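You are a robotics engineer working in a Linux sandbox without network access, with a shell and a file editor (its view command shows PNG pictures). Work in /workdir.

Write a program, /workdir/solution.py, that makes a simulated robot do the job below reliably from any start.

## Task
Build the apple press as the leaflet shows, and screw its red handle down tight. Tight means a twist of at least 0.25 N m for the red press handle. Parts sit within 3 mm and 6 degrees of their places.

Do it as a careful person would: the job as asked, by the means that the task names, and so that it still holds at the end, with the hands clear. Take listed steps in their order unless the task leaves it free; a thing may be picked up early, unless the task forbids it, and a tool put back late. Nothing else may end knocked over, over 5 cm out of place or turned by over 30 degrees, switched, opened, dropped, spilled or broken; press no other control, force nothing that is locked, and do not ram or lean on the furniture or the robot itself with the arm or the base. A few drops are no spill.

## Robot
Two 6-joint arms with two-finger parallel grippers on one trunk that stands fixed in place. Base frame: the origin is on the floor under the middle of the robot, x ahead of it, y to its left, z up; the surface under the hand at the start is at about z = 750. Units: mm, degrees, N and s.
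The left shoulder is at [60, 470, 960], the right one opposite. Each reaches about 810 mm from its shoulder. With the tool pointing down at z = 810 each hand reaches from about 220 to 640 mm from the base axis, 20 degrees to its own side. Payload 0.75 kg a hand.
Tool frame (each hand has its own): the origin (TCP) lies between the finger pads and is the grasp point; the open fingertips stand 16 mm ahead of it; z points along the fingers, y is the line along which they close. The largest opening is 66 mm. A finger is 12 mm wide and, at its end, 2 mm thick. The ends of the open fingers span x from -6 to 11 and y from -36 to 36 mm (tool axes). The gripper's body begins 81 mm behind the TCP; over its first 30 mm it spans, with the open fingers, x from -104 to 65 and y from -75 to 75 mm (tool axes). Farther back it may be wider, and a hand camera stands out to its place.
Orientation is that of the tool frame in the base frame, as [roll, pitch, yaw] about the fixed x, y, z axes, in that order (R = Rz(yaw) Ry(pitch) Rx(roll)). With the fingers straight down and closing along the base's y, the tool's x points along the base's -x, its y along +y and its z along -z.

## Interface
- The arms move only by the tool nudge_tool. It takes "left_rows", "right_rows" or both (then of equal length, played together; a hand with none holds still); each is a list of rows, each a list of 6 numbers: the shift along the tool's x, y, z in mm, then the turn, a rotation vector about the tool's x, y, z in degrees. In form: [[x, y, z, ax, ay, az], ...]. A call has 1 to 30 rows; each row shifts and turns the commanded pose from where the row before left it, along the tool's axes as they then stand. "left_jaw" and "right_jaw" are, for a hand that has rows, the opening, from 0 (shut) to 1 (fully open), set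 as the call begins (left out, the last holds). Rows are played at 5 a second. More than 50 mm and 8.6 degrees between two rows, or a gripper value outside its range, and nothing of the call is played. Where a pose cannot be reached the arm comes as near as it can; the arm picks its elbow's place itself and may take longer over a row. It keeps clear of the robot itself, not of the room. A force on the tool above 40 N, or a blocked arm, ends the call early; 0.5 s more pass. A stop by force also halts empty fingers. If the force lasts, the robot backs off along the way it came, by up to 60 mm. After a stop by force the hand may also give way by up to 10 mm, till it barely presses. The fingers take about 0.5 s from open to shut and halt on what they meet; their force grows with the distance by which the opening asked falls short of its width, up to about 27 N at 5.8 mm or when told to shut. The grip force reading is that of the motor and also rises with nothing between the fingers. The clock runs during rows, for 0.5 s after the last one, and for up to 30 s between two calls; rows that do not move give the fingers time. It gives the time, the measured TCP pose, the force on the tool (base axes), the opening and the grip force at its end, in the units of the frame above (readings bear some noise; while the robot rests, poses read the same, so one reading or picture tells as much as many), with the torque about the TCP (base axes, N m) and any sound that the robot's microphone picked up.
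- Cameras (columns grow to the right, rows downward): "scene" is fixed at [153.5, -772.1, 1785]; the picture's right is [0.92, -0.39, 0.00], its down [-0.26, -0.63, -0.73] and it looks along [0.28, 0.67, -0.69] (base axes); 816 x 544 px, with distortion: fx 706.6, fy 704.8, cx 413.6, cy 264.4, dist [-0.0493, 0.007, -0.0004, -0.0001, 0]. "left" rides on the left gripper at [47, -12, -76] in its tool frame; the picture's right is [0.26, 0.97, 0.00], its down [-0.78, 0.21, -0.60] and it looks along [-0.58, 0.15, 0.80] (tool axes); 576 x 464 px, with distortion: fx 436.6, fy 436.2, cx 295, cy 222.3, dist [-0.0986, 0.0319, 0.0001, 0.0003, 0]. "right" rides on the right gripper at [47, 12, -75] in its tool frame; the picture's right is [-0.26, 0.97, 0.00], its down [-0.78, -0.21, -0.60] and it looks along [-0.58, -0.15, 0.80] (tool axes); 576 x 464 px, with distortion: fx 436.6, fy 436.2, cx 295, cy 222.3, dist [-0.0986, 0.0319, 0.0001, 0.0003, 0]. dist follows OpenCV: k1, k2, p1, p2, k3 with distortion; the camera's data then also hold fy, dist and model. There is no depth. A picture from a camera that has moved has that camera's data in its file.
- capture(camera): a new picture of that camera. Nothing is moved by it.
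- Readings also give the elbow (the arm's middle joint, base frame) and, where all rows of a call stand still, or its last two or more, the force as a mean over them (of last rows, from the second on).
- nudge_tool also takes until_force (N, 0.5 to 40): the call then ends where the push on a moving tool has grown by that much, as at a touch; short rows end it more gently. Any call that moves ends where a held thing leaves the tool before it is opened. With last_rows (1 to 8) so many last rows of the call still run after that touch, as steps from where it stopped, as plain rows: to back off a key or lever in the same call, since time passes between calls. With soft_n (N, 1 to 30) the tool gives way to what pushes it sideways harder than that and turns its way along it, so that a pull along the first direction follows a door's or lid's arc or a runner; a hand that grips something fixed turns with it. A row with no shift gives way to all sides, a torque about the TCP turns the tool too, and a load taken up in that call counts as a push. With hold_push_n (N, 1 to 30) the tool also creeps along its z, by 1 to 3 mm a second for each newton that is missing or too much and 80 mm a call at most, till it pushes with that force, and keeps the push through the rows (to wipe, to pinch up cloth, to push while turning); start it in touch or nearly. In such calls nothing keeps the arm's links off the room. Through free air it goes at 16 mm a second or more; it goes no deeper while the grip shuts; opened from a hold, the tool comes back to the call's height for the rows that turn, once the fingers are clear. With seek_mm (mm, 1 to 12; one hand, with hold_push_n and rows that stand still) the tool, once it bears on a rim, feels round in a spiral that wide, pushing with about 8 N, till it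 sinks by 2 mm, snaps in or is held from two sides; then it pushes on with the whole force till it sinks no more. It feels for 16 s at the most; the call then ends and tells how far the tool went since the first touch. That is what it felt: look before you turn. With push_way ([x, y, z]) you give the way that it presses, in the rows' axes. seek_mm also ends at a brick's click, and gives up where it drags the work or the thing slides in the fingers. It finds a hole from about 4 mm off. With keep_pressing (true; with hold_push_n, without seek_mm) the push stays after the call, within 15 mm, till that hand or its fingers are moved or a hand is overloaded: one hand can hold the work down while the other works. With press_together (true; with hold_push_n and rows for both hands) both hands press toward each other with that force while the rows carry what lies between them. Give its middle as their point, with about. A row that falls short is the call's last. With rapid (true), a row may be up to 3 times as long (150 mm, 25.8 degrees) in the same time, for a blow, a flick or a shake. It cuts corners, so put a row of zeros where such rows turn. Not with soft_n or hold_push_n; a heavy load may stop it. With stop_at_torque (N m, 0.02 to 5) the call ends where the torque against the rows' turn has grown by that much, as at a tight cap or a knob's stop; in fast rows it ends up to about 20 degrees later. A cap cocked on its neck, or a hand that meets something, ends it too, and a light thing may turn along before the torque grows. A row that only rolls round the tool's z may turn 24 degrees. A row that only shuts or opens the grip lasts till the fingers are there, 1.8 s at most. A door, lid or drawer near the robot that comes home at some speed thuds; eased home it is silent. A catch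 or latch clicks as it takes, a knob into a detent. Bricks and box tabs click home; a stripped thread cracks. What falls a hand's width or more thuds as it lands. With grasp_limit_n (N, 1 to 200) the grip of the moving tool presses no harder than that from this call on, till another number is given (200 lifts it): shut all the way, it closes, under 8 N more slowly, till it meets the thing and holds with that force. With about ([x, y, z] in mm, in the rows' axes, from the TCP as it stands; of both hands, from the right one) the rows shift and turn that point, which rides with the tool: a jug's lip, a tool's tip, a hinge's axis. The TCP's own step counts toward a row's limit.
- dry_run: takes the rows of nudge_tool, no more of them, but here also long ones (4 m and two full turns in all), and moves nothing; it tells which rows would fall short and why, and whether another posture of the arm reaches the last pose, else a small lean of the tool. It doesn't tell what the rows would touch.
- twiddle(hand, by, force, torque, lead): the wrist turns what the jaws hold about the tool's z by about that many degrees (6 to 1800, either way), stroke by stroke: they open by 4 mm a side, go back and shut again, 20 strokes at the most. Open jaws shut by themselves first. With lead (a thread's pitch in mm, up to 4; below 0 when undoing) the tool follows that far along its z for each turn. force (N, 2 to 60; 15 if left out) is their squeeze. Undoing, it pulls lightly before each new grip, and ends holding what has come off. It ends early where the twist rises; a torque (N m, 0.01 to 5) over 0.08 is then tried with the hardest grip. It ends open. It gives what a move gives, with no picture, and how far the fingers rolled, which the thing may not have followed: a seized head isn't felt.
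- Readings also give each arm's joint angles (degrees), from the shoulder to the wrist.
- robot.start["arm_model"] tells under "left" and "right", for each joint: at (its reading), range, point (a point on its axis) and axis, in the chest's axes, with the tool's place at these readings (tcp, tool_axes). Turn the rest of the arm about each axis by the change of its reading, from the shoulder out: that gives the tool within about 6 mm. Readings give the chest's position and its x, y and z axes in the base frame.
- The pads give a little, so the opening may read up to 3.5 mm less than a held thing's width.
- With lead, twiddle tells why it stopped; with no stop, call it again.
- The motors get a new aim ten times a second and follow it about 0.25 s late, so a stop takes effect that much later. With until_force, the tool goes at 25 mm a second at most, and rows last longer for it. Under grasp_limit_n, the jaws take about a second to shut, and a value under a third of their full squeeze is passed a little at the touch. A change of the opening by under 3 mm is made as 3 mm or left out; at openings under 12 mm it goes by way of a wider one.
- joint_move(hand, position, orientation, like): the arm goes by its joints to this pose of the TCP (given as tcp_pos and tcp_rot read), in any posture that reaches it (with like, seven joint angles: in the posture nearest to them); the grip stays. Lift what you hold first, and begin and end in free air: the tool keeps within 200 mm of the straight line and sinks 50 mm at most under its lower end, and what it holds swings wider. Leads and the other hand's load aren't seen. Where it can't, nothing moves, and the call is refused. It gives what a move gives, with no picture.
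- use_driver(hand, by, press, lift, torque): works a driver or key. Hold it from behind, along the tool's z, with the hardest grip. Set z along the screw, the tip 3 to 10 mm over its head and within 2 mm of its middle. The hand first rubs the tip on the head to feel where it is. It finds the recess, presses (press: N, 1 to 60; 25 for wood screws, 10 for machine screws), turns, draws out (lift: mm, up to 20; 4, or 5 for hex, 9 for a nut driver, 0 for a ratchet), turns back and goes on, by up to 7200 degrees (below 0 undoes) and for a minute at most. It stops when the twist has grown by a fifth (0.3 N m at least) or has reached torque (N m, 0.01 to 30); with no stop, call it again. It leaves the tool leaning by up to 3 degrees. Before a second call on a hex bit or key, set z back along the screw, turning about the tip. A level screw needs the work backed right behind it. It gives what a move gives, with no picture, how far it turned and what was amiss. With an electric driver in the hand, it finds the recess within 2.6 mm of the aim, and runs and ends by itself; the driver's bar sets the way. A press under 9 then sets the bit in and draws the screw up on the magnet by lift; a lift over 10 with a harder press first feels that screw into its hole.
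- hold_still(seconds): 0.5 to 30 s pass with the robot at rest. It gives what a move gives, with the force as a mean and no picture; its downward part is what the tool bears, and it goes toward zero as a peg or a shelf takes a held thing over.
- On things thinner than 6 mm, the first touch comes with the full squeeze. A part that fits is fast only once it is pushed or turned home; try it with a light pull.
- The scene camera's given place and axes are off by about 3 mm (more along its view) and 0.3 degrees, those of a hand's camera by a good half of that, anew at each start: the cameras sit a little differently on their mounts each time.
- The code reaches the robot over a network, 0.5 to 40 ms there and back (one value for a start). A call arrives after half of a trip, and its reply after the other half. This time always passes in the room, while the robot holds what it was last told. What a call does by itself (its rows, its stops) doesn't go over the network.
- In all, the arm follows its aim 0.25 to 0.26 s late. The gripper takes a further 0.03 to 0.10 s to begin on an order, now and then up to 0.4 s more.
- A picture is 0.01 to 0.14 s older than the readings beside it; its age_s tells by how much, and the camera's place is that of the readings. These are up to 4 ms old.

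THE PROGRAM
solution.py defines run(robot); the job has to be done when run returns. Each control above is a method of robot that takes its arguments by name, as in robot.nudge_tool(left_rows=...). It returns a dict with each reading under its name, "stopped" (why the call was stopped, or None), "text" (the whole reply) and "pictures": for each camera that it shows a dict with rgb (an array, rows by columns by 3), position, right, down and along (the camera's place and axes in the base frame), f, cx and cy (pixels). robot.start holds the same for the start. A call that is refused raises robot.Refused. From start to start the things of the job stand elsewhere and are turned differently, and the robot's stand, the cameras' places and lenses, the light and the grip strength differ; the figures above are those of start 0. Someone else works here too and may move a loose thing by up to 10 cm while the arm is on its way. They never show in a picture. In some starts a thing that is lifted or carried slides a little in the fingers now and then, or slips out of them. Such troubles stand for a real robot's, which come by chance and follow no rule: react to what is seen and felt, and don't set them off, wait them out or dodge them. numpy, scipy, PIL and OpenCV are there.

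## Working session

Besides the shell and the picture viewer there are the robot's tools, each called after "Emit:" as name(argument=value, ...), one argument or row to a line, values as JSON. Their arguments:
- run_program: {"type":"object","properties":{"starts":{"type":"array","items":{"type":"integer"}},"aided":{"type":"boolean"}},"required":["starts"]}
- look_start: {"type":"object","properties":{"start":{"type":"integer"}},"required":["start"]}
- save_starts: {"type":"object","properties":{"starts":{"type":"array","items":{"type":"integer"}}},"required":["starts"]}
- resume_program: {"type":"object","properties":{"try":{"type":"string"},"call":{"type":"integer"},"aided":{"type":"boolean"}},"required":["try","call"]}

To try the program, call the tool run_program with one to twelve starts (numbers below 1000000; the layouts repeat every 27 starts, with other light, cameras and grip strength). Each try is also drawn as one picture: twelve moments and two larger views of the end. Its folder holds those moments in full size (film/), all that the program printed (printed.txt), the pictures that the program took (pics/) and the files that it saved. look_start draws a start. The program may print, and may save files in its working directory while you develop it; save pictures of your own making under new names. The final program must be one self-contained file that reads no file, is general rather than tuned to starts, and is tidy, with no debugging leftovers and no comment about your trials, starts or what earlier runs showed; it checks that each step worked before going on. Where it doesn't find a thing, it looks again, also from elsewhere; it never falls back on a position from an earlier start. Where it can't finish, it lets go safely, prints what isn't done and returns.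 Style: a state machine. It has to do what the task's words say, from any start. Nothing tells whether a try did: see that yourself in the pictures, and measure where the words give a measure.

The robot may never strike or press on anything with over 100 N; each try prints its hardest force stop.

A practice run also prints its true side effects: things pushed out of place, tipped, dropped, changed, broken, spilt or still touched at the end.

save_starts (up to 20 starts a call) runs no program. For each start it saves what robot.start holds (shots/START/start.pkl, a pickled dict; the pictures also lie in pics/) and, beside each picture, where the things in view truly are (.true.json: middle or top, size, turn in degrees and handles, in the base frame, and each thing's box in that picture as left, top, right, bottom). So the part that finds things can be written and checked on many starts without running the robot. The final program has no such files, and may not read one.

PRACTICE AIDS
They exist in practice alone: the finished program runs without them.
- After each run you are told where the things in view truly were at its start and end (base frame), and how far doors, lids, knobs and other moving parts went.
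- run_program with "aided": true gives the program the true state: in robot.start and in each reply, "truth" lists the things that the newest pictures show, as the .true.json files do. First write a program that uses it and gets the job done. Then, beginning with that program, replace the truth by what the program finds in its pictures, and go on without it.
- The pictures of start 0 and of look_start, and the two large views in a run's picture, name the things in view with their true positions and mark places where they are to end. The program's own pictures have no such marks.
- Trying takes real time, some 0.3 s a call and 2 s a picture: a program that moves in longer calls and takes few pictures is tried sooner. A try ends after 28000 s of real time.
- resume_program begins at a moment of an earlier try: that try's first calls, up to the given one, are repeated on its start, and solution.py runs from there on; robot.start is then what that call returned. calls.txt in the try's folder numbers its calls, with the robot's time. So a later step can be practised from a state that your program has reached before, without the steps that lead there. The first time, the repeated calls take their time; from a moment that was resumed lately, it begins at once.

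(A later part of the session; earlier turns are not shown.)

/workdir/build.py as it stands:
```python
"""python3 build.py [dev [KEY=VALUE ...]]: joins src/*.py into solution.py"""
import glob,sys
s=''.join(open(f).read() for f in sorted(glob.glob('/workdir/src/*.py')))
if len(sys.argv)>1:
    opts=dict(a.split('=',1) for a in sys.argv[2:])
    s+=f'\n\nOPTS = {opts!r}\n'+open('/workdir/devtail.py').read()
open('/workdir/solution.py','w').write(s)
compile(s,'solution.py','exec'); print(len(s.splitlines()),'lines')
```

```bash
cd /workdir && cat src/f_arm.py
```

```text
# ---------------------------------------------------------------- moving an arm

class Trouble(Exception):
    """A step did not work; the text says why."""


class Lag:
    """How far each joint comes to rest beyond its aim: sag and friction, kept up to date by the readings."""
    SAG = np.array([0, 0.165, 0.11, 0.6, 0.55, 0.6])
    FRICTION, DRAG = np.array([0.13, 0.1, 0.05, 0.2, 0.15, 0.15]), np.array([0, 0.105, 0.085, 0, 0, 0])
    STIFFNESS = np.array([0.75, 4.6, 4.0, 0.18, 0.65, 0.18])
    SCATTER = np.array([0.06, 0.11, 0.14, 0.1, 0.12, 0.1])

    def __init__(self):
        self.trim = np.zeros((6, 2))
        self.P = self.SCATTER[:, None, None] ** 2 * np.diag([4.0, 1.0])

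    def at(self, own, load, ways):
        """The lag under the torques of the arm's own weight and of a load, for joints that move these ways."""
        friction = self.FRICTION + self.DRAG * np.abs(own + load) + self.trim[:, 1]
        return self.SAG * own + load / self.STIFFNESS + self.trim[:, 0] - ways * friction

    def learn(self, missed, ways, moved):
        drift = np.minimum(0.5 + np.abs(moved) / 8, 3)
        self.P += self.SCATTER[:, None, None] ** 2 * drift[:, None, None] * np.diag([1.0, 0.03])
        if np.abs(missed).max() < 1.5:
            H = np.c_[np.abs(ways), -ways]
            PH = (self.P @ H[..., None])[..., 0]
            gain = PH / ((PH * H).sum(axis=1) + self.SCATTER ** 2)[:, None]
            self.trim += gain * missed[:, None]
            self.P -= gain[:, :, None] * PH[:, None]


class Arm:
    """One arm. The true joint angles are the read ones plus errors that the belief estimates."""
    OFFSET, FLEX = (0.7, 0.7, 0.9, 1.6, 1.3, 4.0), (0.01, 0.03, 0.06, 0.3, 0.3, 0.5)
    PLAY, WOBBLE = (0.01, 0.01, 0.01, 0.04, 0.04, 0.12), (0.02, 0.03, 0.025, 0.08, 0.07, 0.08)
    STILL = np.array([0.05, 0.12, 0.09, 0.12, 0.11, 0.2])
    HEAVY = 8.4

    def __init__(self, side, robot, belief, on_reply):
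        self.side, self.robot, self.belief, self.on_reply = side, robot, belief, on_reply
        self.rows = belief.add(self, np.r_[self.OFFSET, self.FLEX, self.PLAY, self.WOBBLE])
        self.errors = np.zeros((4, 6))
        self.errors[1, 3:], self.errors[2, 5] = (0.25, 0.15, 0.3), 0.1
        self.camera = Thing(belief, side)
        self.camera.put(self, MOUNTS[side], (1.5, 1.2, 1.5, 0.18, 0.18, 0.18))
        self.held = self.read = self.order = None
        self.lag, self.strained = Lag(), False
        self.take(robot.start)

    def take(self, reply):
        """Takes in a reading; the tool's pose sharpens the rounded joint angles."""
        side = self.side
        q = np.delete(reply[side + '_joint angles'], 2) * SIGNS[side]
        tool = pose(reply[side + '_tcp_pos'], Rotation.from_euler('xyz', reply[side + '_tcp_rot'], True).as_matrix())
        links = frames(side, q)
        J, weights = jacobian(links), np.array([100.0] * 3 + [625.0] * 3)
        q = q + np.linalg.solve(J.T * weights @ J + 625 * np.eye(6), J.T * weights @ twist(inv(links[5]) @ tool))
        if self.read is not None:
            keep = np.exp(-np.abs(q - self.read) / 4)
            self.errors[3] *= keep
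            self.belief.fade(self.rows[18:], keep, np.sqrt(1 - keep ** 2) * self.WOBBLE)
        self.read, self.opening = q, reply[side + '_gripper_width']
        self.torque = np.array(reply[side + '_wrist_torque'])
        self.causes = self.causes_at(q)
        self.correct(np.zeros(24))

    def torques(self, q):
        """The joints' torques from the arm's own weight, and those from what it holds."""
        links = frames(self.side, q)
        load = [] if self.held is None else [(5, apply(self.held.T, self.held.kind.core.mean(axis=0)), self.held.kind.kg)]
        return gravity_torques(links, MASSES), gravity_torques(links, load)

    def causes_at(self, q):
        torques = sum(self.torques(q))
        return np.array([np.ones(6), torques - [0, 6, 3.3, 0, 0, 0], np.tanh(torques / 0.03), np.ones(6)])

    def correct(self, change):
        self.errors += change.reshape(4, 6)
        self.q = self.read + (self.errors * self.causes).sum(axis=0)
        self.links = frames(self.side, self.q)

    def doubt(self):
        """Allows for the arm having shifted in its joints."""
        self.belief.fade(self.rows[18:], np.ones(6), np.full(6, 0.3))

    def pose(self):
        return self.links[5]

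    def sensitivity(self):
        H = np.zeros((6, len(self.belief.P)))
        H[:, self.rows] = np.tile(jacobian(self.links), 4) * self.causes.ravel()
        return H

    def bodies(self, q=None, opening=None):
        """The arm as (shape, pose) pairs, fingers first."""
        links = self.links if q is None else frames(self.side, q)
        half = (self.opening if opening is None else opening) / 2
        return ([(shape, links[5] @ shift(y=sign * half)) for sign, shape in FINGERS.items()]
                + [(shape, links[k]) for k, shape in LINK_SHAPES.items()])

    def slack(self, q):
        return slack(q - self.errors[0] * [1, 1, 0, 1, 0, 1])

    def orders(self, path):
        """The aims that lead along a path of true joint angles, and each joint's last way."""
        at, order, ways, orders = self.read, None if self.strained else self.order, np.zeros(6), []
        for q in path:
            errors = self.errors * self.causes_at(q)
            q = q - errors[:3].sum(axis=0) - errors[3] * np.exp(-np.abs(q - self.q) / 4)
            moves = np.abs(q - at) > self.STILL
            ways = np.where(moves, np.sign(q - at), ways)
            aim = q - self.lag.at(*self.torques(q), ways)
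            order, at = aim if order is None else np.where(moves, aim, order), np.where(moves, q, at)
            orders.append(order)
        return orders, ways

    def call(self, control, order, ways, **arguments):
        """Calls a control that ends at this aim. ways is None if the hand may then bear on something."""
        before = self.read
        reply = getattr(self.robot, control)(**arguments)
        self.on_reply(reply)
        self.order, self.strained = None if reply['stopped'] else order, ways is None
        if ways is not None and not reply['stopped']:
            self.lag.learn(self.read - order - self.lag.at(*self.torques(self.read), ways), ways, self.read - before)
        return reply['stopped']

    def swing(self, goal):
        """Goes by the joints through free air. Stretched out, the shoulder has strength for short legs only."""
        legs = np.linspace(self.q, goal, int(abs(goal[1] - self.q[1]) / 4) + 2)
        heavy = [sum(self.torques(q))[1] > self.HEAVY for q in legs] + [True]
        for k in range(1, len(legs)):
            stopped = (heavy[k] or heavy[k + 1]) and self.leg(legs[k])
            if stopped:
                raise Trouble(f'the {self.side} arm was stopped: {stopped}')

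    def leg(self, q, splits=2):
        """One joint move; in halves if the robot finds no way."""
        orders, ways = self.orders([q])
        order = np.clip(orders[0], LOWEST - 8 * (LOWEST > 0) + 0.5, HIGHEST - 0.5)
        T = tool_at(self.side, order)
        angles = Rotation.from_matrix(T[:3, :3]).as_euler('xyz', degrees=True)
        try:
            return self.call('joint_move', order, ways, hand=self.side, position=T[:3, 3].tolist(),
                             orientation=angles.tolist(), like=np.insert(order * SIGNS[self.side], 2, 0).tolist())
        except self.robot.Refused:
            if not splits:
                raise
            return self.leg(0.55 * self.q + 0.45 * q, splits - 1) or self.leg(q, splits - 1)

    def play(self, orders, ways=None, **options):
        """Sends aims as rows, with more between those that lie far apart, 30 to a call."""
        aims, orders = np.array([self.order, *orders]), []
        for a, b in zip(aims, aims[1:]):
            way = twist(inv(tool_at(self.side, a)) @ tool_at(self.side, b))
            orders += list(np.linspace(a, b, int(max(norm(way[:3]) / 40, norm(way[3:]) / 7.5)) + 2)[1:])
        for first in range(0, len(orders), 30):
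            part = orders[first:first + 30]
            tools = tool_at(self.side, np.array([self.order] + part))
            options[self.side + '_rows'] = [twist(inv(A) @ B).tolist() for A, B in zip(tools, tools[1:])]
            stopped = self.call('nudge_tool', part[-1], ways if first + 30 >= len(orders) else None, **options)
            if stopped:
                return stopped
        return None

    def follow(self, path):
        """Goes at an even pace through postures in free air."""
        self.anchor()
        orders, ways = self.orders(path)
        stopped = self.play(orders + orders[-1:], ways)
        if stopped:
            raise Trouble(f'the {self.side} arm was stopped: {stopped}')

    def anchor(self):
        """After a stop the motors' aim is unknown; this sets it to where the arm is."""
        if self.order is None:
            self.leg(self.q)
        if self.order is None:
            raise Trouble(f'the {self.side} arm is blocked')

    def glide(self, *targets, step=10.0, push=0.0, free=True, **options):
        """Takes the tool along straight lines, then presses down with push newtons; free: it touches nothing."""
        self.anchor()
        path, start = [self.q], self.pose()
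        for target in targets:
            way = twist(inv(start) @ target)
            n = int(max(norm(way[:3]) / step, norm(way[3:]) / min(step, 7.0))) + 1
            for k in range(1, n + 1):
                path.append(joints_like(self.side, blend(start, target, k / n), path[-1]))
            start = target
        if self.slack(np.array(path[1:])).min() < -4:
            raise Trouble(f'the {self.side} arm cannot follow a straight line here')
        orders, ways = self.orders(path[1:])
        if push:
            links = frames(self.side, path[-1])
            torques = jacobian(links)[:3].T @ -links[5][2, :3] * push / RAD / 1000
            orders += [orders[-1] + share * torques / Lag.STIFFNESS for share in (0.5, 1)]
        return self.play(orders + orders[-1:], ways if free and not push else None, **options)

    def miss(self, target, point=(0, 0, 0)):
        """How far a point of the tool is from where it would be at target; height and turns count less."""
        off = apply(self.pose(), point) - apply(target, point)
        return max(norm(off[:2]), abs(off[2]) / 2, norm(twist(inv(target) @ self.pose())[3:]))

    def settle(self, *targets, within, point=(0, 0, 0)):
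        """Glides through free air and corrects till the tool is within so many mm of the last target."""
        for attempt in range(5):
            if self.miss(targets[-1], point) < within * (1 + attempt / 8):
                return
            stopped = self.glide(*targets)
            if stopped:
                raise Trouble(f'the {self.side} arm was stopped: {stopped}')
            targets = targets[-1:]

    def roll(self, frame, start, end, **options):
        """Rolls the tool about the z axis of a frame; gives the twist (N m) that it then bears against the roll."""
        stopped = self.glide(*[frame @ turn('z', a) for a in np.linspace(start, end, 5)[1:]], free=False, **options)
        borne = -self.torque @ self.pose()[:3, 2]
        if stopped and borne < options['stop_at_torque'] * 0.7:
            raise Trouble(f'the {self.side} hand was stopped as it turned: {stopped}')
        return borne

    def jaws(self, opening):
        self.anchor()
        strained = self.strained
        self.play([self.order] * 2, **{self.side + '_jaw': min(opening / WIDEST, 1.0)})
        self.strained = strained or not opening
```

```bash
cd /workdir && cat src/j_job.py
```

```text
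# ---------------------------------------------------------------- the job

IN_HAND = (1.4, 0.4, 1.6, 0.7, 2.5, 0.7)
SLID = (5.0, 0.5, 6.0, 0.5, 10.0, 0.5)
TRIES, STROKES = 24, 24
OVER_BAR, SHORT, STROKE_END, TWIST = 42.0, 30.0, 120.0, 0.62


class Job:
    """A state machine: each state is a method that does one step, checks it and gives the next state."""

    def __init__(self, robot):
        self.bench = Bench(robot)
        self.finder, self.planner = Finder(self.bench), Planner(self.bench)
        self.part = self.move = self.tour = None
        self.troubles, self.tries, self.views = 0, 0, []
        self.strokes, self.tight = 0, False

    def run(self, state):
        while state:
            try:
                state = self.step(state)
            except Exception as trouble:
                print(f'{state.__name__}: {trouble}')
                self.troubles += 1
                self.tries += 1
                state = self.recover if self.tries < TRIES else self.give_up if self.tries < TRIES + 4 else None
        undone = [part.name for part in self.bench.parts if not part.seated]
        if undone:
            print('Not in place: ' + ', '.join(undone) + '.')
        print('The press is built and its handle is tight.' if self.tight else 'The handle is not screwed tight.')

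    def step(self, state):
        return state()

    # ------------------------------------------------------------ getting to know the table

    def survey(self):
        bench, finder = self.bench, self.finder
        fixed = [bench.stand, bench.mat, bench.rack]
        for picture, camera in finder.tour():
            for thing in fixed + bench.parts:
                if thing.T is None and thing.name != 'stave':
                    finder.spot(picture, camera, thing, finder.area(), 0.95 if camera is bench.scene else 1.2)
            if all(thing.T is not None for thing in fixed):
                return self.calibrate
        raise Trouble('the stand, the mat or the rack is not found')

    def calibrate(self):
        """Each hand looks at the fixed things from several sides, which shows its joints' errors."""
        bench = self.bench
        for arm in bench.arms:
            earlier = []
            for mark in (bench.stand, bench.rack) * 2 + (bench.stand,):
                if bench.view(arm, mark, (240, 300, 370), earlier):
                    bench.look(arm.camera)
                    earlier.append(arm.q)
        return self.choose

    # ------------------------------------------------------------ one part after the other

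    def choose(self):
        waiting = [part for part in self.bench.parts if not part.seated]
        self.move, self.tour, self.tries, self.views = None, None, 0, []
        if not waiting:
            return self.screw
        self.part = waiting[0]
        return self.plan if self.part.name == 'stave' else self.inspect if self.part.T is not None else self.search

    def berths(self):
        """The places into which the part may have fallen by itself."""
        return self.planner.seats(self.part) + self.planner.holes(self.part) * (self.part.name == 'stave')

    def book(self, place):
        """Notes that the part is in a place, and gives the next state."""
        if self.part.name == 'stave' and place.parent is not self.bench.mat:
            self.part.put(place.parent, place.T, IN_SLOT)
        self.part.seated = place.final
        return self.choose if place.final else self.plan

    def inspect(self):
        """A close look at the part, to see how it lies and what lies by it."""
        bench, finder, part = self.bench, self.finder, self.part
        at = part.pose()[:3, 3]
        arm, near = bench.nearer(at), 140 + 1.1 * part.kind.shape.radius
        if bench.view(arm, part, (near, near + 35), self.views):
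            self.views.append(arm.q)
            picture = bench.look(arm.camera)
            finder.review(picture, arm.camera, at, part)
            if (part.parent is not bench.top and bench.measure(picture, arm.camera, part, 0.7).good
                    or part.name != 'stave' and finder.spot(picture, arm.camera, part, finder.area(at))):
                return self.found
            if finder.retrieve(picture, arm.camera, part, finder.area(at), self.berths()):
                return self.inspect if len(self.views) < 2 else self.found
        part.lose()
        return self.search

    def found(self):
        return next((self.book(berth) for berth in self.berths() if berth.holds(self.part)), self.plan)

    def search(self):
        """Looks on for a part whose place is not known; a stave that is not found soon is left till the last."""
        finder, part = self.finder, self.part
        self.spend()
        self.tour, self.views = self.tour or finder.tour(part.near), []
        for looks, (picture, camera) in enumerate(self.tour):
            if (finder.retrieve(picture, camera, part, finder.area(finder.focus(camera), 220), self.berths())
                    or part.name != 'stave' and finder.spot(picture, camera, part, finder.area(), 1.05)):
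                return self.inspect
            if looks > 5 and self.likes():
                return self.plan
        self.tour = None
        raise Trouble(f'the {part.name} is not found')

    def spend(self):
        """Counts a try at the present part."""
        self.tries += 1
        if self.tries >= TRIES:
            raise Trouble(f'too many tries at the {self.part.name}')

    def likes(self):
        """The parts of the present kind that wait in a known place."""
        return [part for part in self.bench.parts if part.name == self.part.name and not part.seated and part.T is not None]

    def plan(self):
        """Chooses the next move; a stave that lies about comes before those in the rack."""
        self.spend()
        racked = [part for part in self.likes() if part.parent is self.bench.rack]
        groups = [[part] for part in self.likes() if part not in racked] + [racked] * bool(racked)
        if not groups:
            return self.search
        self.move = next(filter(None, (self.planner.plan(parts) for parts in groups)), None)
        if self.move is None:
            self.part = groups[0][0]
            raise Trouble(f'no way to take the {self.part.name} to its place')
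        self.part, self.views, self.tour = self.move.part, [], None
        return self.approach

    def approach(self):
        """Takes the hand over the part for a last look at it."""
        bench, finder, move = self.bench, self.finder, self.move
        arm, part = move.arm, move.part
        at = part.pose()[:3, 3]
        hover = joints_like(arm.side, part.pose() @ move.grasp @ shift(z=-BACK_OFF), move.pick_posture)
        wide = bench.clearance(arm, hover[None], bench.obstacles(), WIDEST)[0] > 8
        way = np.linspace(move.pick_posture, move.place_posture, 6)
        bench.visit(arm, hover, WIDEST if wide else move.opening, way)
        picture = bench.look(arm.camera)
        if not bench.measure(picture, arm.camera, part).good:
            raise Trouble(f'the {part.name} is not where it was')
        return self.plan if finder.review(picture, arm.camera, at, part) else self.grasp

    def take(self, opening):
        """Goes in with the jaws this wide, and shuts them on the part."""
        move = self.move
        arm, part = move.arm, move.part
        tool = part.pose() @ move.grasp
        self.bench.open(arm, opening)
        arm.settle(tool @ shift(z=-BACK_OFF), tool @ shift(z=-22), within=2.5)
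        arm.settle(tool, within=1.3)
        arm.jaws(0)
        if not move.width - 4.5 < arm.opening < move.width + 3 or arm.opening < 0.6:
            arm.jaws(opening)
            raise Trouble(f'the fingers missed the {part.name}')
        part.put(arm, inv(move.grasp), self.play(IN_HAND), move.grasp)
        arm.held, move.width = part, arm.opening
        return tool

    def grasp(self):
        """Takes the part and lifts it; from under the pan or its spout it is first drawn out."""
        bench, arm, part = self.bench, self.move.arm, self.part
        way = bench.way_out(part, LIFT)
        tool = pose(way) @ self.take(self.move.opening)
        self.shift_held(*[tool] * bool(way.any()), shift(z=LIFT) @ tool)
        return self.carry

    def play(self, spread):
        """How loosely a part sits in the fingers: the farther off its middle it is held, the more it droops."""
        droop = 0.08 * abs(inv(self.move.grasp)[1, 3]) + 1.0 * (self.part.name != 'stave')
        return np.add(spread, (0, 0, 0, droop, droop / 3, droop / 3))

    def tool(self, height, offset=np.eye(4)):
        """The tool's pose that puts the held part this high over its place."""
        return self.move.place.pose() @ shift(z=height) @ offset @ self.move.place.rest @ inv(self.part.T)

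    def hover(self, height, within):
        self.move.arm.settle(self.tool(height), within=within, point=self.part.T[:3, 3])

    def height(self):
        return self.move.place.offset(self.part)[2, 3]

    def holding(self):
        return self.move.arm.opening > max(0.5 * self.move.width, self.move.width - 5)

    def shift_held(self, *targets, **options):
        stopped = self.move.arm.glide(*targets, step=7, **options)
        if not self.holding():
            raise Trouble(f'the {self.part.name} has left the fingers')
        if stopped:
            raise Trouble(f'the {self.part.name} has met something')

    def postures(self, *heights):
        return [joints_like(self.move.arm.side, self.tool(height), self.move.place_posture) for height in heights]

    def carry(self):
        """Takes the part over its place."""
        over, down = self.postures(self.move.place.rise, self.move.drop)
        self.bench.travel(self.move.arm, over, [down])
        if not self.holding():
            raise Trouble(f'the {self.part.name} has left the fingers')
        return self.post

    def post(self):
        """Takes the other hand to where it can watch the part go down."""
        bench, arm, place = self.bench, self.move.arm, self.move.place
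        heights = (place.rise, place.gates[-1] + 8, self.move.drop)
        postures = self.postures(*heights)
        cases = [(self.part, place.pose() @ shift(z=height) @ place.rest, arm.bodies(q)) for height, q in zip(heights[:2], postures)]
        cases.append((place.parent, place.parent.pose(), arm.bodies(postures[0])))
        leaving = joints_like(arm.side, self.tool(0) @ shift(z=-BACK_OFF), postures[2])
        q = bench.viewpoint(bench.other(arm), cases[:2 + (place.parent is not bench.mat)], (200, 250, 310, 380),
                            arm.bodies(postures[2]) + arm.bodies(leaving, WIDEST), self.views)
        if q is None:
            raise Trouble(f'no view of the held {self.part.name}')
        self.views.append(q)
        bench.visit(bench.other(arm), q)
        return self.lower if self.move.stalls else self.align

    def watch(self):
        """Measures the held part with the other hand's camera and, if that shows little of it, with the hand's own.

        Gives the other hand's picture, or None if the part is not seen.
        """
        bench, part, arm = self.bench, self.part, self.move.arm
        pictures, seen = [], 0
        for camera in [bench.other(arm).camera] + [arm.camera] * int(arm.opening > 15):
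            if seen < 65:
                pictures.append(bench.look(camera))
                fit = bench.track(pictures[-1], camera, part, self.play(SLID), inv(part.T), 24)
                seen += fit.count * fit.good
        return pictures[0] if seen else None

    def align(self):
        """Sees how the part sits in the fingers, and that its place is still free."""
        bench, move = self.bench, self.move
        picture = self.watch()
        if picture is None:
            raise Trouble(f'the held {self.part.name} is not seen')
        slid = twist(self.part.T @ move.grasp)
        crowded = not move.place.final and self.finder.review(picture, bench.other(move.arm).camera,
                                                              move.place.pose()[:3, 3], self.part)
        if crowded or norm(slid[:3]) > 5 or norm(slid[3:]) > 8:
            return self.redirect
        self.hover(move.place.rise, 2.0)
        return self.lower

    def redirect(self):
        """Finds the way on for the part as it now sits in the fingers: as before or, after many tries, aside."""
        place = self.move.place
        self.spend()
        again = [place] * (len(self.views) < 4 and self.planner.free(self.part, place))
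        onward = self.planner.onward(self.move, again) or self.planner.aside(self.move)
        if onward is None:
            raise Trouble(f'no place for the held {self.part.name}')
        if onward.place.final != place.final:
            self.views = []
        self.move = onward
        return self.carry

    def sink(self, height, push=0.0):
        """Lowers the part in stages, the first a short one; False where the hand is held up."""
        for stage in np.r_[np.arange(self.height() - 12, height + 9, -30), height]:
            for _ in range(2):
                self.shift_held(self.tool(stage), push=push * (stage == height), free=stage > self.move.drop)
                if self.height() < stage + 4:
                    break
            else:
                return False
        return True

    def wiggle(self, height):
        """Works the part about a little under a light push; True once it has gone down."""
        for reach in (1.5, 3.0):
            level = self.height() - 5
            self.shift_held(*[self.tool(level, small(np.r_[reach * c, reach * s, 0, reach * s / 2, -reach * c / 2, reach * c * s * 2]))
                              for c, s, _ in circle(1, 0, 8)], free=False)
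            if self.height() < level + 2 and self.sink(height, 3):
                return True
        return False

    def lower(self):
        """One leg down: lines the part up at a gate, and lowers it to the next or into its place."""
        move, height = self.move, self.height()
        gates = [gate for gate in move.place.gates if gate < height + 22]
        if not gates or move.stalls and gates[0] < height:
            gates.insert(0, height + 5)
        goal = gates[1] + 6 if gates[1:] else move.drop
        self.hover(gates[0], 0.9)
        if move.stalls and self.watch():
            self.hover(gates[0], 0.9)
        down = self.sink(goal, 3 * (not gates[1:])) or self.wiggle(goal)
        may_pivot = norm(move.grasp[:2, 3]) > 30 and move.place.final
        if (gates[1:] or may_pivot or not down) and self.watch():
            down = self.height() < goal + 4 + 4 * len(gates[1:]) and tilt_of(move.place.offset(self.part)) < 6
        if not down:
            raise Trouble(f'the {self.part.name} is held up {self.height():.0f} mm over its place')
        move.stalls = 0
        return self.lower if gates[1:] else self.release

    def release(self):
        move = self.move
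        arm = move.arm
        arm.glide(arm.pose(), free=False)
        arm.jaws(release_opening(move.width + 1))
        arm.held = None
        self.part.put(move.place.parent, move.place.T @ move.place.rest, (0.8, 0.8, 3, 1.2, 1.2, 2))
        arm.glide(arm.pose() @ shift(z=-BACK_OFF), step=6)
        return self.check

    def check(self):
        """Looks whether the part is in its place; from elsewhere too, if it does not seem so."""
        bench, part, place = self.bench, self.part, self.move.place
        arm, self.views = bench.other(self.move.arm), []
        for attempt in range(3):
            if attempt:
                part.put(place.parent, place.T, (1, 1, 5, 3, 3, 3))
                bench.park(bench.other(arm))
                bench.view(arm, part, (200, 250, 310), self.views)
            self.views.append(arm.q)
            good = bench.track(bench.look(arm.camera), arm.camera, part, COCKED).good
            if good and place.holds(part):
                return self.book(place)
            if not place.final:
                return self.inspect
            arm = bench.other(arm) if attempt else arm
        off = place.offset(part)
        if good and norm(off[:2, 3]) < 6 and self.tries < TRIES / 2:
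            return self.reseat
        if good and norm(off[:3, 3]) < 6:
            return self.book(place)
        raise Trouble(f'the {part.name} is not in its place')

    def reseat(self):
        """Takes hold of a part that has not gone all the way down, to work it home."""
        move = self.move
        self.spend()
        opening = release_opening(move.width + 3)
        hover = self.part.pose() @ move.grasp @ shift(z=-BACK_OFF)
        self.bench.visit(move.arm, joints_like(move.arm.side, hover, move.place_posture), opening)
        self.take(opening)
        self.views, move.stalls = [], 1
        return self.post

    # ------------------------------------------------------------ the handle

    def fork(self):
        """The tool's pose, unrolled, with its open fingers astride the handle; it leans only as far as it must."""
        left = self.bench.left
        at = apply(self.bench.handle.pose(), (0, 0, BAR))
        out = at - SHOULDERS['left']
        for lean in range(0, 31, 2):
            F = pose(at) @ turn('z', np.arctan2(out[1], out[0]) / RAD) @ turn('y', 180 - lean)
            F = F @ shift(z=35 * np.sin(lean * RAD) - 2)
            if left.slack(joints_for('left', np.array([F, F @ shift(z=-OVER_BAR)]), False)).min() > 14 - lean / 3:
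                return F
        raise Trouble('the handle is out of reach')

    def astride(self, F):
        """The roll at which the fingers can go down on both sides of the bar, a little short of it."""
        x, y, _ = self.bench.handle.pose()[:3, 0] @ F[:3, :3]
        return wrap(np.arctan2(y, x) / RAD + 60 - SHORT - STROKE_END + 160, 180) + STROKE_END - 160

    def rolled(self, F):
        return yaw_of(inv(F) @ self.bench.left.pose())

    def gap(self):
        """Looks at the handle; gives its height over the washer."""
        bench = self.bench
        if not any([bench.measure(bench.look(arm.camera), arm.camera, bench.handle, 0.6, 30).good for arm in bench.arms]):
            raise Trouble('the handle is not seen on the spindle')
        return (inv(bench.stand.pose()) @ bench.handle.pose())[2, 3] - SCREWED

    def screw(self):
        """Takes the open hand over the handle."""
        bench = self.bench
        F = self.fork()
        bench.visit(bench.left, joints_for('left', F @ turn('z', self.astride(F)) @ shift(z=-OVER_BAR), False))
        return self.stroke

    def stroke(self):
        """Half a turn: the fingers go down astride the bar and push it round; near the end, step by step."""
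        bench, arm, handle = self.bench, self.bench.left, self.bench.handle
        gap, F = self.gap(), self.fork()
        self.strokes += 1
        if self.strokes > STROKES:
            self.tries = TRIES
            raise Trouble('the handle does not go down')
        start = at = self.rolled(F) + wrap(self.astride(F) - self.rolled(F), 180)
        arm.settle(F @ turn('z', at) @ shift(z=-OVER_BAR), F @ turn('z', at), within=2)
        borne = 0.0
        while at < STROKE_END and borne < TWIST:
            step = 3 if borne > 0.2 else 12 if gap < 1.8 else 360
            at, before = min(at + step, STROKE_END), at
            borne = arm.roll(F, before, at, stop_at_torque=1.5 * TWIST)
        at = self.rolled(F)
        turned = max(0, at - start - SHORT)
        T = inv(bench.stand.pose()) @ handle.pose()
        handle.put(bench.stand, shift(z=T[2, 3] - PITCH * turned / 360) @ turn('z', yaw_of(T) - turned), (0.3, 0.3, 0.6, 1, 1, 8))
        arm.glide(F @ turn('z', at - SHORT), F @ turn('z', at - SHORT) @ shift(z=-OVER_BAR))
        if borne >= TWIST:
            return self.finish
        F = self.fork()
        arm.roll(F @ shift(z=-OVER_BAR), at - SHORT, self.astride(F))
        return self.stroke

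    def finish(self):
        gap = self.gap()
        if gap > 2.5:
            raise Trouble(f'the handle is stiff {gap:.0f} mm over the washer')
        self.tight = True
        return self.withdraw

    def withdraw(self):
        for arm in self.bench.arms:
            self.bench.park(arm)
        return None

    # ------------------------------------------------------------ when a step has not worked

    def back_off(self, arm):
        """Draws an empty hand back along its fingers, if it is close to something."""
        if self.bench.clearance(arm, arm.q[None], self.bench.obstacles())[0] < 10:
            arm.glide(arm.pose() @ shift(z=-BACK_OFF), step=6)

    def recover(self):
        """Gets the hands free, and goes on from what is known now."""
        bench, part = self.bench, self.part
        if self.tight:
            return self.withdraw
        if part is None:
            return self.survey
        if self.move and self.move.arm.held:
            return self.persist
        self.views = []
        for arm in bench.arms:
            self.back_off(arm)
        if part.seated:
            part.loosen((0, 0, 1, 0, 0, 30))
            return self.screw
        return self.inspect if part.T is not None else self.search

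    def persist(self):
        """Goes on after a trouble with the part in hand: by where it is, and by whether it is still held."""
        move, part = self.move, self.part
        arm, place = move.arm, move.place
        arm.jaws(0)
        off, height = place.offset(part), self.height()
        in_line = norm(off[:2, 3]) < 10 and height < place.gates[0] + 6
        if not self.holding():
            if in_line:
                return self.release
            arm.held, self.views, self.tour = None, [], None
            part.lose()
            arm.glide(arm.pose() @ shift(z=-BACK_OFF), step=6)
            return self.search
        part.loosen(self.play(IN_HAND), inv(part.T))
        if in_line:
            move.stalls += 1
            if move.stalls < 3:
                return self.lower
            if part.name != 'stave' and height < place.gates[0] - 12:
                return self.release
            self.shift_held(shift(z=place.rise - height) @ arm.pose())
        return self.redirect

    def give_up(self):
        """Puts down what is held, as low over a free place as can be, and withdraws."""
        move = self.move
        if move and move.arm.held and self.holding():
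            self.move = self.planner.aside(move) or move
            self.carry()
            self.sink(self.move.drop)
            self.release()
        for arm in self.bench.arms:
            self.back_off(arm)
        return self.withdraw
```

```bash
cd /workdir && cat devtail.py
```

```text
# ======== development tail: logging, overlays, checkpoints
import pickle, os, time, traceback
np.set_printoptions(suppress=True, precision=2, linewidth=170)
LOGF = None
N = [0]
OVER = {}
def log(*a):
    LOGF.write(f'[{N[0]}] ' + ' '.join(str(x) for x in a) + '\n'); LOGF.flush()
_print = print
def print(*a):
    log('PRINT', *a)
    if not OPTS.get('quiet'): _print(f'[{N[0]}]', *a)
class Proxy:
    def __init__(s, r, start): s.r = r; s.start = start; s.Refused = r.Refused; s.last = start; s.truth = None
    def __getattr__(s, k):
        def f(**a):
            N[0] += 1
            try: rep = getattr(s.r, k)(**a)
            except s.Refused as e:
                N[0] -= 1; log('REFUSED', k, e); raise
            if k == 'capture':
                rep['pictures'][a['camera']]['n'] = N[0]
                if rep.get('truth'): s.truth = rep['truth']
            else:
                s.last = rep
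                extra = {x: v for x, v in rep.items() if not x.startswith(('left_', 'right_', 'chest')) and x not in ('t', 'text', 'stopped', 'pictures', 'truth') and 'joints allow' not in x and 'stop' not in x}
                if rep['stopped'] or extra: log('REPLY', k, rep['stopped'], extra)
            return rep
        return f
_pinit = Picture.__init__
def pinit(s, data):
    _pinit(s, data); s.n = data.get('n', 0)
Picture.__init__ = pinit
def overlay(picture, camera, fit):
    key = f'{picture.n:04d}_{camera.name}'
    if key not in OVER:
        OVER.clear(); OVER[key] = []
    c = fit.contour
    if len(c) and fit.count:
        OVER[key].append(np.c_[c.pixels, fit.weight].astype(np.float32))
        pickle.dump(OVER[key], open(f'ov_{key}.pkl', 'wb'))
_measure = Bench.measure
def measure(s, picture, camera, thing, *a, **k):
    sd = np.sqrt(np.diag(s.prior(camera, thing)[2]))
    fit = _measure(s, picture, camera, thing, *a, **k)
    overlay(picture, camera, fit)
    if fit.count: log(f'  see {camera.name[0]} {thing.name} n{fit.count} s{fit.score:.2f} u{fit.surprise:.0f} d{norm(fit.T[:3,3]):.0f}', 'OK' if fit.good else 'BAD', 'off', fit.off.round(1), 'sd', sd.round(1))
    else: log(f'  see {camera.name[0]} {thing.name} nothing')
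    return fit
Bench.measure = measure
_adopt = Bench.adopt
def adopt(s, picture, camera, thing, fit):
    _adopt(s, picture, camera, thing, fit); overlay(picture, camera, fit); W = thing.pose()
    log(f'  found {camera.name[0]} {thing.name} n{fit.count} s{fit.score:.2f}', W[:3, 3].round(1), f'yaw {yaw_of(W):.1f} tilt {tilt_of(W):.1f}')
Bench.adopt = adopt
_glide = Arm.glide
def glide(s, *t, **k):
    r = _glide(s, *t, **k); d = twist(inv(t[-1]) @ s.pose()); R = t[-1][:3, :3]
    log(f'  glide {s.side[0]} miss', (R @ d[:3]).round(1), (R @ d[3:]).round(1), f"push{k['push']}" if k.get('push') else '', 'F', np.round(s.robot.last[s.side + '_wrist_force']).astype(int), f'w{s.opening}')
    return r
Arm.glide = glide
_swing = Arm.leg
def swing(s, q, *a):
    r = _swing(s, q, *a); log(f'  swing {s.side[0]}', q.round(0), 'miss', (s.q - q).round(1), f'w{s.opening}'); return r
Arm.leg = swing
_follow = Arm.follow
DROPS = {}
def follow(s, path):
    name = s.held.name; DROPS[name] = DROPS.get(name, 0) + 1; T = tool_at(s.side, path)[:, :3, 3]
    log(f'  follow {s.side[0]} {name} n{len(path)} from', s.pose()[:3, 3].round(0), 'to', T[-1].round(0), f'zmax {T[:,2].max():.0f} xmin {T[:,0].min():.0f}')
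    rng = DROPS.setdefault('rng', np.random.default_rng(int(abs(s.robot.start['left_tcp_pos'][0] * 1000)) + int(OPTS.get('seed', 0))))
    odds = dict(x.split(':') for x in OPTS.get('drop', 'x:0').split(','))
    if len(path) > 3 and rng.random() < float(odds.get(name, 0)) and DROPS.get('did' + name, 0) < (3 if name == 'stave' else 1):
        DROPS['did' + name] = DROPS.get('did' + name, 0) + 1; k = int(rng.random() ** 1.5 * (len(path) - 2)) + 1
        s.anchor(); orders, _ = s.orders(path); s.play(orders[:k]); log('  FORCED DROP', name, s.held.pose()[:3, 3].round(0))
        s.play(orders[k:k + 2], **{s.side + '_jaw': min(1, (s.opening + 12) / WIDEST)}); raise Trouble('forced drop')
    _follow(s, path)
Arm.follow = follow
_lane = Bench.lane
def lane(s, arm, goal):
    r = _lane(s, arm, goal)
    if r is None: log('  NO LANE')
    return r
Bench.lane = lane
_track = Bench.track
def track(s, picture, camera, thing, *a, **k):
    T = thing.T; fit = _track(s, picture, camera, thing, *a, **k); d = twist(inv(T) @ thing.T)
    if norm(d[:3]) > 4 or norm(d[3:5]) > 5: log('  shifted', thing.name, d.round(1))
    return fit
Bench.track = track
_roll = Arm.roll
def roll(s, F, a, c, **k):
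    r = _roll(s, F, a, c, **k); log(f'  roll {a:.0f} {c:.0f} twist {r:.2f}'); return r
Arm.roll = roll
_jaws = Arm.jaws
def jaws(s, o):
    _jaws(s, o); log(f'  jaws {s.side[0]} {o:.1f} -> {s.opening}')
Arm.jaws = jaws
def nodes(b): return b.belief.nodes
def save(job, state):
    b = job.bench; ns = nodes(b)
    ref = lambda x: None if x is None else ns.index(x)
    d = dict(P=b.belief.P, state=state.__name__, n=N[0], casts=b.casts, last={k: v for k, v in b.robot.last.items() if k != 'pictures'},
             job={k: v for k, v in vars(job).items() if isinstance(v, (int, float, str, dict)) or k in ('views',)}, nodes=[], part=ref(job.part))
    for x in ns:
        if isinstance(x, Arm): d['nodes'].append(dict(errors=x.errors, read=x.read, order=x.order, lagv=vars(x.lag), strained=x.strained))
        else: d['nodes'].append(dict(parent=ref(x.parent), T=x.T, seated=x.seated, near=x.near))
    pickle.dump(d, open(f'cp_{N[0]:04d}.pkl', 'wb'))
def load(job, d):
    b = job.bench; ns = nodes(b); b.belief.P = d['P']; b.casts = d['casts']; vars(job).update(d['job'])
    for x, v in zip(ns, d['nodes']):
        vars(x).update(v)
        if 'lagv' in v: vars(x.lag).update(v['lagv'])
        if not isinstance(x, Arm): x.parent = None if v['parent'] is None else ns[v['parent']]
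    if d.get('part'): job.part = ns[d['part']]
    b.take(d['last']); b.robot.last = d['last']
class Done(BaseException): pass
def step(s, state):
    b = s.bench; name = state.__name__
    if name in ('choose', 'search', 'inspect') and (name == 'choose' or s.tries) and not any(a.held for a in b.arms): save(s, state)
    seated = sum(p.seated for p in b.parts)
    if name == 'choose' and seated >= int(OPTS.get('stop', 99)) or name == OPTS.get('until') or s.troubles > int(OPTS.get('troubles', 999)): raise Done
    if name == 'withdraw' and 'lenient' in OPTS and s.part and not s.part.seated: print('SKIP', s.part.name); s.part.seated = True; return s.choose
    t = time.process_time(); log(f'== {name} seated {seated} t {b.robot.last["t"]}')
    try: nxt = state()
    except (Trouble, b.robot.Refused): raise
    except Exception: log('BUG', traceback.format_exc()); _print('BUG', traceback.format_exc()[-500:]); raise
    if name == 'redirect': log(f'  onward final {s.move.place.final} rest {tilt_of(s.move.place.rest):.0f} to', s.move.place.pose()[:3,3].round(0))
    if name == 'plan' and nxt == s.approach:
        m = s.move; log(f'  move {m.arm.side} {m.part.name} at {m.part.pose()[:3,3].round(0)} w{m.width} lean {180-tilt_of(m.grasp):.0f} merit {m.merit:.1f} final {m.place.final} rest {tilt_of(m.place.rest):.0f} to {m.place.pose()[:3,3].round(0)}', m.pick_posture.round(0), m.place_posture.round(0))
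    if name == 'stroke': T = inv(b.stand.pose()) @ b.handle.pose(); log(f'  handle z {T[2,3]:.1f} yaw {yaw_of(T):.0f}')
    if name == 'lower': log(f'  height {s.height():.1f}')
    if name == 'check' and s.move: log('  placed', twist(s.move.place.offset(s.move.part)).round(1))
    if name == 'calibrate':
        for a in b.arms: log(a.side, a.errors[0], np.sqrt(np.diag(b.belief.P)[a.rows[:6]]), twist(inv(MOUNTS[a.side]) @ a.camera.T))
    if time.process_time() - t > 5: log(f'  cpu {time.process_time() - t:.0f}')
    return nxt
Job.step = step
def run(robot):
    global LOGF
    LOGF = open('log.txt', 'w'); t0 = time.time()
    if 'resume' in OPTS:
        folder, n = OPTS['resume'].split(':'); N[0] = int(n)
        start = pickle.load(open(f'/workdir/runs/{folder}/start.pkl', 'rb'))
    else: start = robot.start
    pickle.dump(start, open('start.pkl', 'wb'))
    job = Job(Proxy(robot, start)); state = job.survey
    if 'resume' in OPTS:
        d = pickle.load(open(f'/workdir/runs/{folder}/cp_{int(n):04d}.pkl', 'rb')); load(job, d); state = getattr(job, d['state'])
    try:
        if 'hook' in OPTS:
            g = dict(globals(), job=job, b=job.bench, robot=job.bench.robot); exec(open('/workdir/' + OPTS['hook']).read(), g)
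        else: job.run(state)
    except Done: pass
    except Exception: _print(traceback.format_exc()[-1500:])
    _print('seated', sum(p.seated for p in job.bench.parts), 'troubles', job.troubles, 'real', round(time.time() - t0), 'cpu', round(time.process_time()))
    LOGF.close()
```

```bash
cd /workdir && python3 build.py dev stop=4 troubles=12 quiet=1 drop=pan:0.5,floor:0.5,stave:0.5
```

```text
2574 lines
```

Emit:
run_program(
  starts=[25,26,12],
)

```text
start 25: the program ran to its end; ended at 305 s after 212 calls; force stops 0; side effects: none; picture: runs/024_start25/film.png
truly, at the start (base frame, mm): steel juice pan middle [581.0, 358.0, 772.0], turned 150.0 degrees; black slotted floor middle [325.0, 526.0, 777.0], turned -33.0 degrees; beech stave middle [313.0, -22.0, 807.0], turned 0.0 degrees; beech stave middle [313.0, -67.0, 807.0], turned 0.0 degrees; beech stave middle [313.0, -112.0, 807.0], turned 0.0 degrees; beech stave middle [313.0, -157.0, 807.0], turned 0.0 degrees; beech stave middle [313.0, -202.0, 807.0], turned 0.0 degrees; beech stave middle [313.0, -247.0, 807.0], turned 0.0 degrees; beech stave middle [368.0, -22.0, 807.0], turned 0.0 degrees; beech stave middle [368.0, -67.0, 807.0], turned 0.0 degrees; beech stave middle [368.0, -112.0, 807.0], turned 0.0 degrees; beech stave middle [368.0, -157.0, 807.0], turned 0.0 degrees; beech stave middle [368.0, -202.0, 807.0], turned 0.0 degrees; beech stave middle [368.0, -247.0, 807.0], turned 0.0 degrees; steel hoop middle [502.0, -74.0, 771.0], turned 180.0 degrees; green press piston middle [488.0, -304.0, 801.0], turned -167.0 degrees
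truly, at the end (base frame, mm): steel juice pan middle [469.0, 130.0, 802.0], turned -90.0 degrees; black slotted floor middle [483.0, 130.0, 811.0], turned -90.0 degrees; beech stave middle [509.0, 85.0, 841.0], turned 121.0 degrees; beech stave middle [313.0, -67.0, 807.0], turned 0.0 degrees; beech stave middle [313.0, -112.0, 807.0], turned 0.0 degrees; beech stave middle [313.0, -157.0, 807.0], turned 0.0 degrees; beech stave middle [313.0, -202.0, 807.0], turned 0.0 degrees; beech stave middle [313.0, -247.0, 807.0], turned 0.0 degrees; beech stave middle [528.0, 104.0, 841.0], turned -30.0 degrees; beech stave middle [368.0, -67.0, 807.0], turned 0.0 degrees; beech stave middle [368.0, -112.0, 807.0], turned 0.0 degrees; beech stave middle [368.0, -157.0, 807.0], turned 0.0 degrees; beech stave middle [368.0, -202.0, 807.0], turned 0.0 degrees; beech stave middle [368.0, -247.0, 807.0], turned 0.0 degrees; steel hoop middle [502.0, -74.0, 771.0], turned 180.0 degrees; green press piston middle [488.0, -304.0, 801.0], turned -167.0 degrees
seated 4 troubles 1 real 573 cpu 45

start 26: the program ran to its end; ended at 480 s after 325 calls; force stops 0; side effects: none; picture: runs/024_start26/film.png
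truly, at the start (base frame, mm): steel juice pan middle [585.0, 352.0, 772.0], turned -81.0 degrees; black slotted floor middle [413.0, 533.0, 777.0], turned 176.0 degrees; beech stave middle [363.0, -23.0, 807.0], turned 0.0 degrees; beech stave middle [363.0, -68.0, 807.0], turned 0.0 degrees; beech stave middle [363.0, -113.0, 807.0], turned 0.0 degrees; beech stave middle [363.0, -158.0, 807.0], turned 0.0 degrees; beech stave middle [363.0, -203.0, 807.0], turned 0.0 degrees; beech stave middle [363.0, -248.0, 807.0], turned 0.0 degrees; beech stave middle [418.0, -23.0, 807.0], turned 0.0 degrees; beech stave middle [418.0, -68.0, 807.0], turned 0.0 degrees; beech stave middle [418.0, -113.0, 807.0], turned 0.0 degrees; beech stave middle [418.0, -158.0, 807.0], turned 0.0 degrees; beech stave middle [418.0, -203.0, 807.0], turned 0.0 degrees; beech stave middle [418.0, -248.0, 807.0], turned 0.0 degrees; steel hoop middle [521.0, -45.0, 771.0], turned 175.0 degrees; green press piston middle [490.0, -270.0, 803.0], turned 71.0 degrees
truly, at the end (base frame, mm): steel juice pan middle [519.0, 130.0, 802.0], turned -90.0 degrees; black slotted floor middle [533.0, 130.0, 811.0], turned 90.0 degrees; beech stave middle [578.0, 104.0, 841.0], turned -30.0 degrees; beech stave middle [488.0, 157.0, 841.0], turned 150.0 degrees; beech stave middle [418.0, -68.0, 807.0], turned 0.0 degrees; beech stave middle [418.0, -113.0, 807.0], turned 0.0 degrees; beech stave middle [418.0, -158.0, 807.0], turned 0.0 degrees; beech stave middle [418.0, -203.0, 807.0], turned 0.0 degrees; beech stave middle [418.0, -248.0, 807.0], turned 0.0 degrees; steel hoop middle [521.0, -45.0, 771.0], turned 175.0 degrees; green press piston middle [490.0, -270.0, 803.0], turned 71.0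 degrees; brass thrust washer middle [417.0, 127.0, 766.0], turned 14.0 degrees; red press handle middle [418.0, 330.0, 777.0], turned 92.0 degrees; green press stand middle [533.0, 130.0, 846.0], turned -90.0 degrees; blue prep board middle [488.0, 130.0, 765.0], turned -90.0 degrees; apple press leaflet middle [831.0, -45.0, 883.0], turned -101.0 degrees
seated 4 troubles 5 real 856 cpu 97

start 12: the program ran to its end; ended at 550 s after 363 calls; force stops 0; side effects: none; picture: runs/024_start12/film.png
truly, at the start (base frame, mm): steel juice pan middle [494.0, 380.0, 772.0], turned -90.0 degrees; black slotted floor middle [451.0, 554.0, 777.0], turned 77.0 degrees; beech stave middle [313.0, 27.0, 807.0], turned 0.0 degrees; beech stave middle [313.0, -18.0, 807.0], turned 0.0 degrees; beech stave middle [313.0, -63.0, 807.0], turned 0.0 degrees; beech stave middle [313.0, -108.0, 807.0], turned 0.0 degrees; beech stave middle [313.0, -153.0, 807.0], turned 0.0 degrees; beech stave middle [313.0, -198.0, 807.0], turned 0.0 degrees; beech stave middle [368.0, 27.0, 807.0], turned 0.0 degrees; beech stave middle [368.0, -18.0, 807.0], turned 0.0 degrees; beech stave middle [368.0, -63.0, 807.0], turned 0.0 degrees; beech stave middle [368.0, -108.0, 807.0], turned 0.0 degrees; beech stave middle [368.0, -153.0, 807.0], turned 0.0 degrees; beech stave middle [368.0, -198.0, 807.0], turned 0.0 degrees; steel hoop middle [470.0, 4.0, 771.0], turned 175.0 degrees; green press piston middle [482.0, -185.0, 803.0], turned 162.0 degrees
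truly, at the end (base frame, mm): steel juice pan middle [469.0, 179.0, 802.0], turned -90.0 degrees; black slotted floor middle [483.0, 180.0, 811.0], turned 90.0 degrees; beech stave middle [555.0, 26.0, 766.0], turned 14.0 degrees; beech stave middle [313.0, -18.0, 807.0], turned 0.0 degrees; beech stave middle [313.0, -63.0, 807.0], turned 0.0 degrees; beech stave middle [313.0, -108.0, 807.0], turned 0.0 degrees; beech stave middle [313.0, -153.0, 807.0], turned 0.0 degrees; beech stave middle [313.0, -198.0, 807.0], turned 0.0 degrees; beech stave middle [368.0, 27.0, 807.0], turned 0.0 degrees; beech stave middle [368.0, -18.0, 807.0], turned 0.0 degrees; beech stave middle [368.0, -63.0, 807.0], turned 0.0 degrees; beech stave middle [368.0, -108.0, 807.0], turned 0.0 degrees; beech stave middle [368.0, -153.0, 807.0], turned 0.0 degrees; beech stave middle [368.0, -198.0, 807.0], turned 0.0 degrees; steel hoop middle [470.0, 4.0, 771.0], turned 175.0 degrees; green press piston middle [482.0, -185.0, 803.0], turned 161.0 degrees
seated 2 troubles 13 real 1051 cpu 105
```

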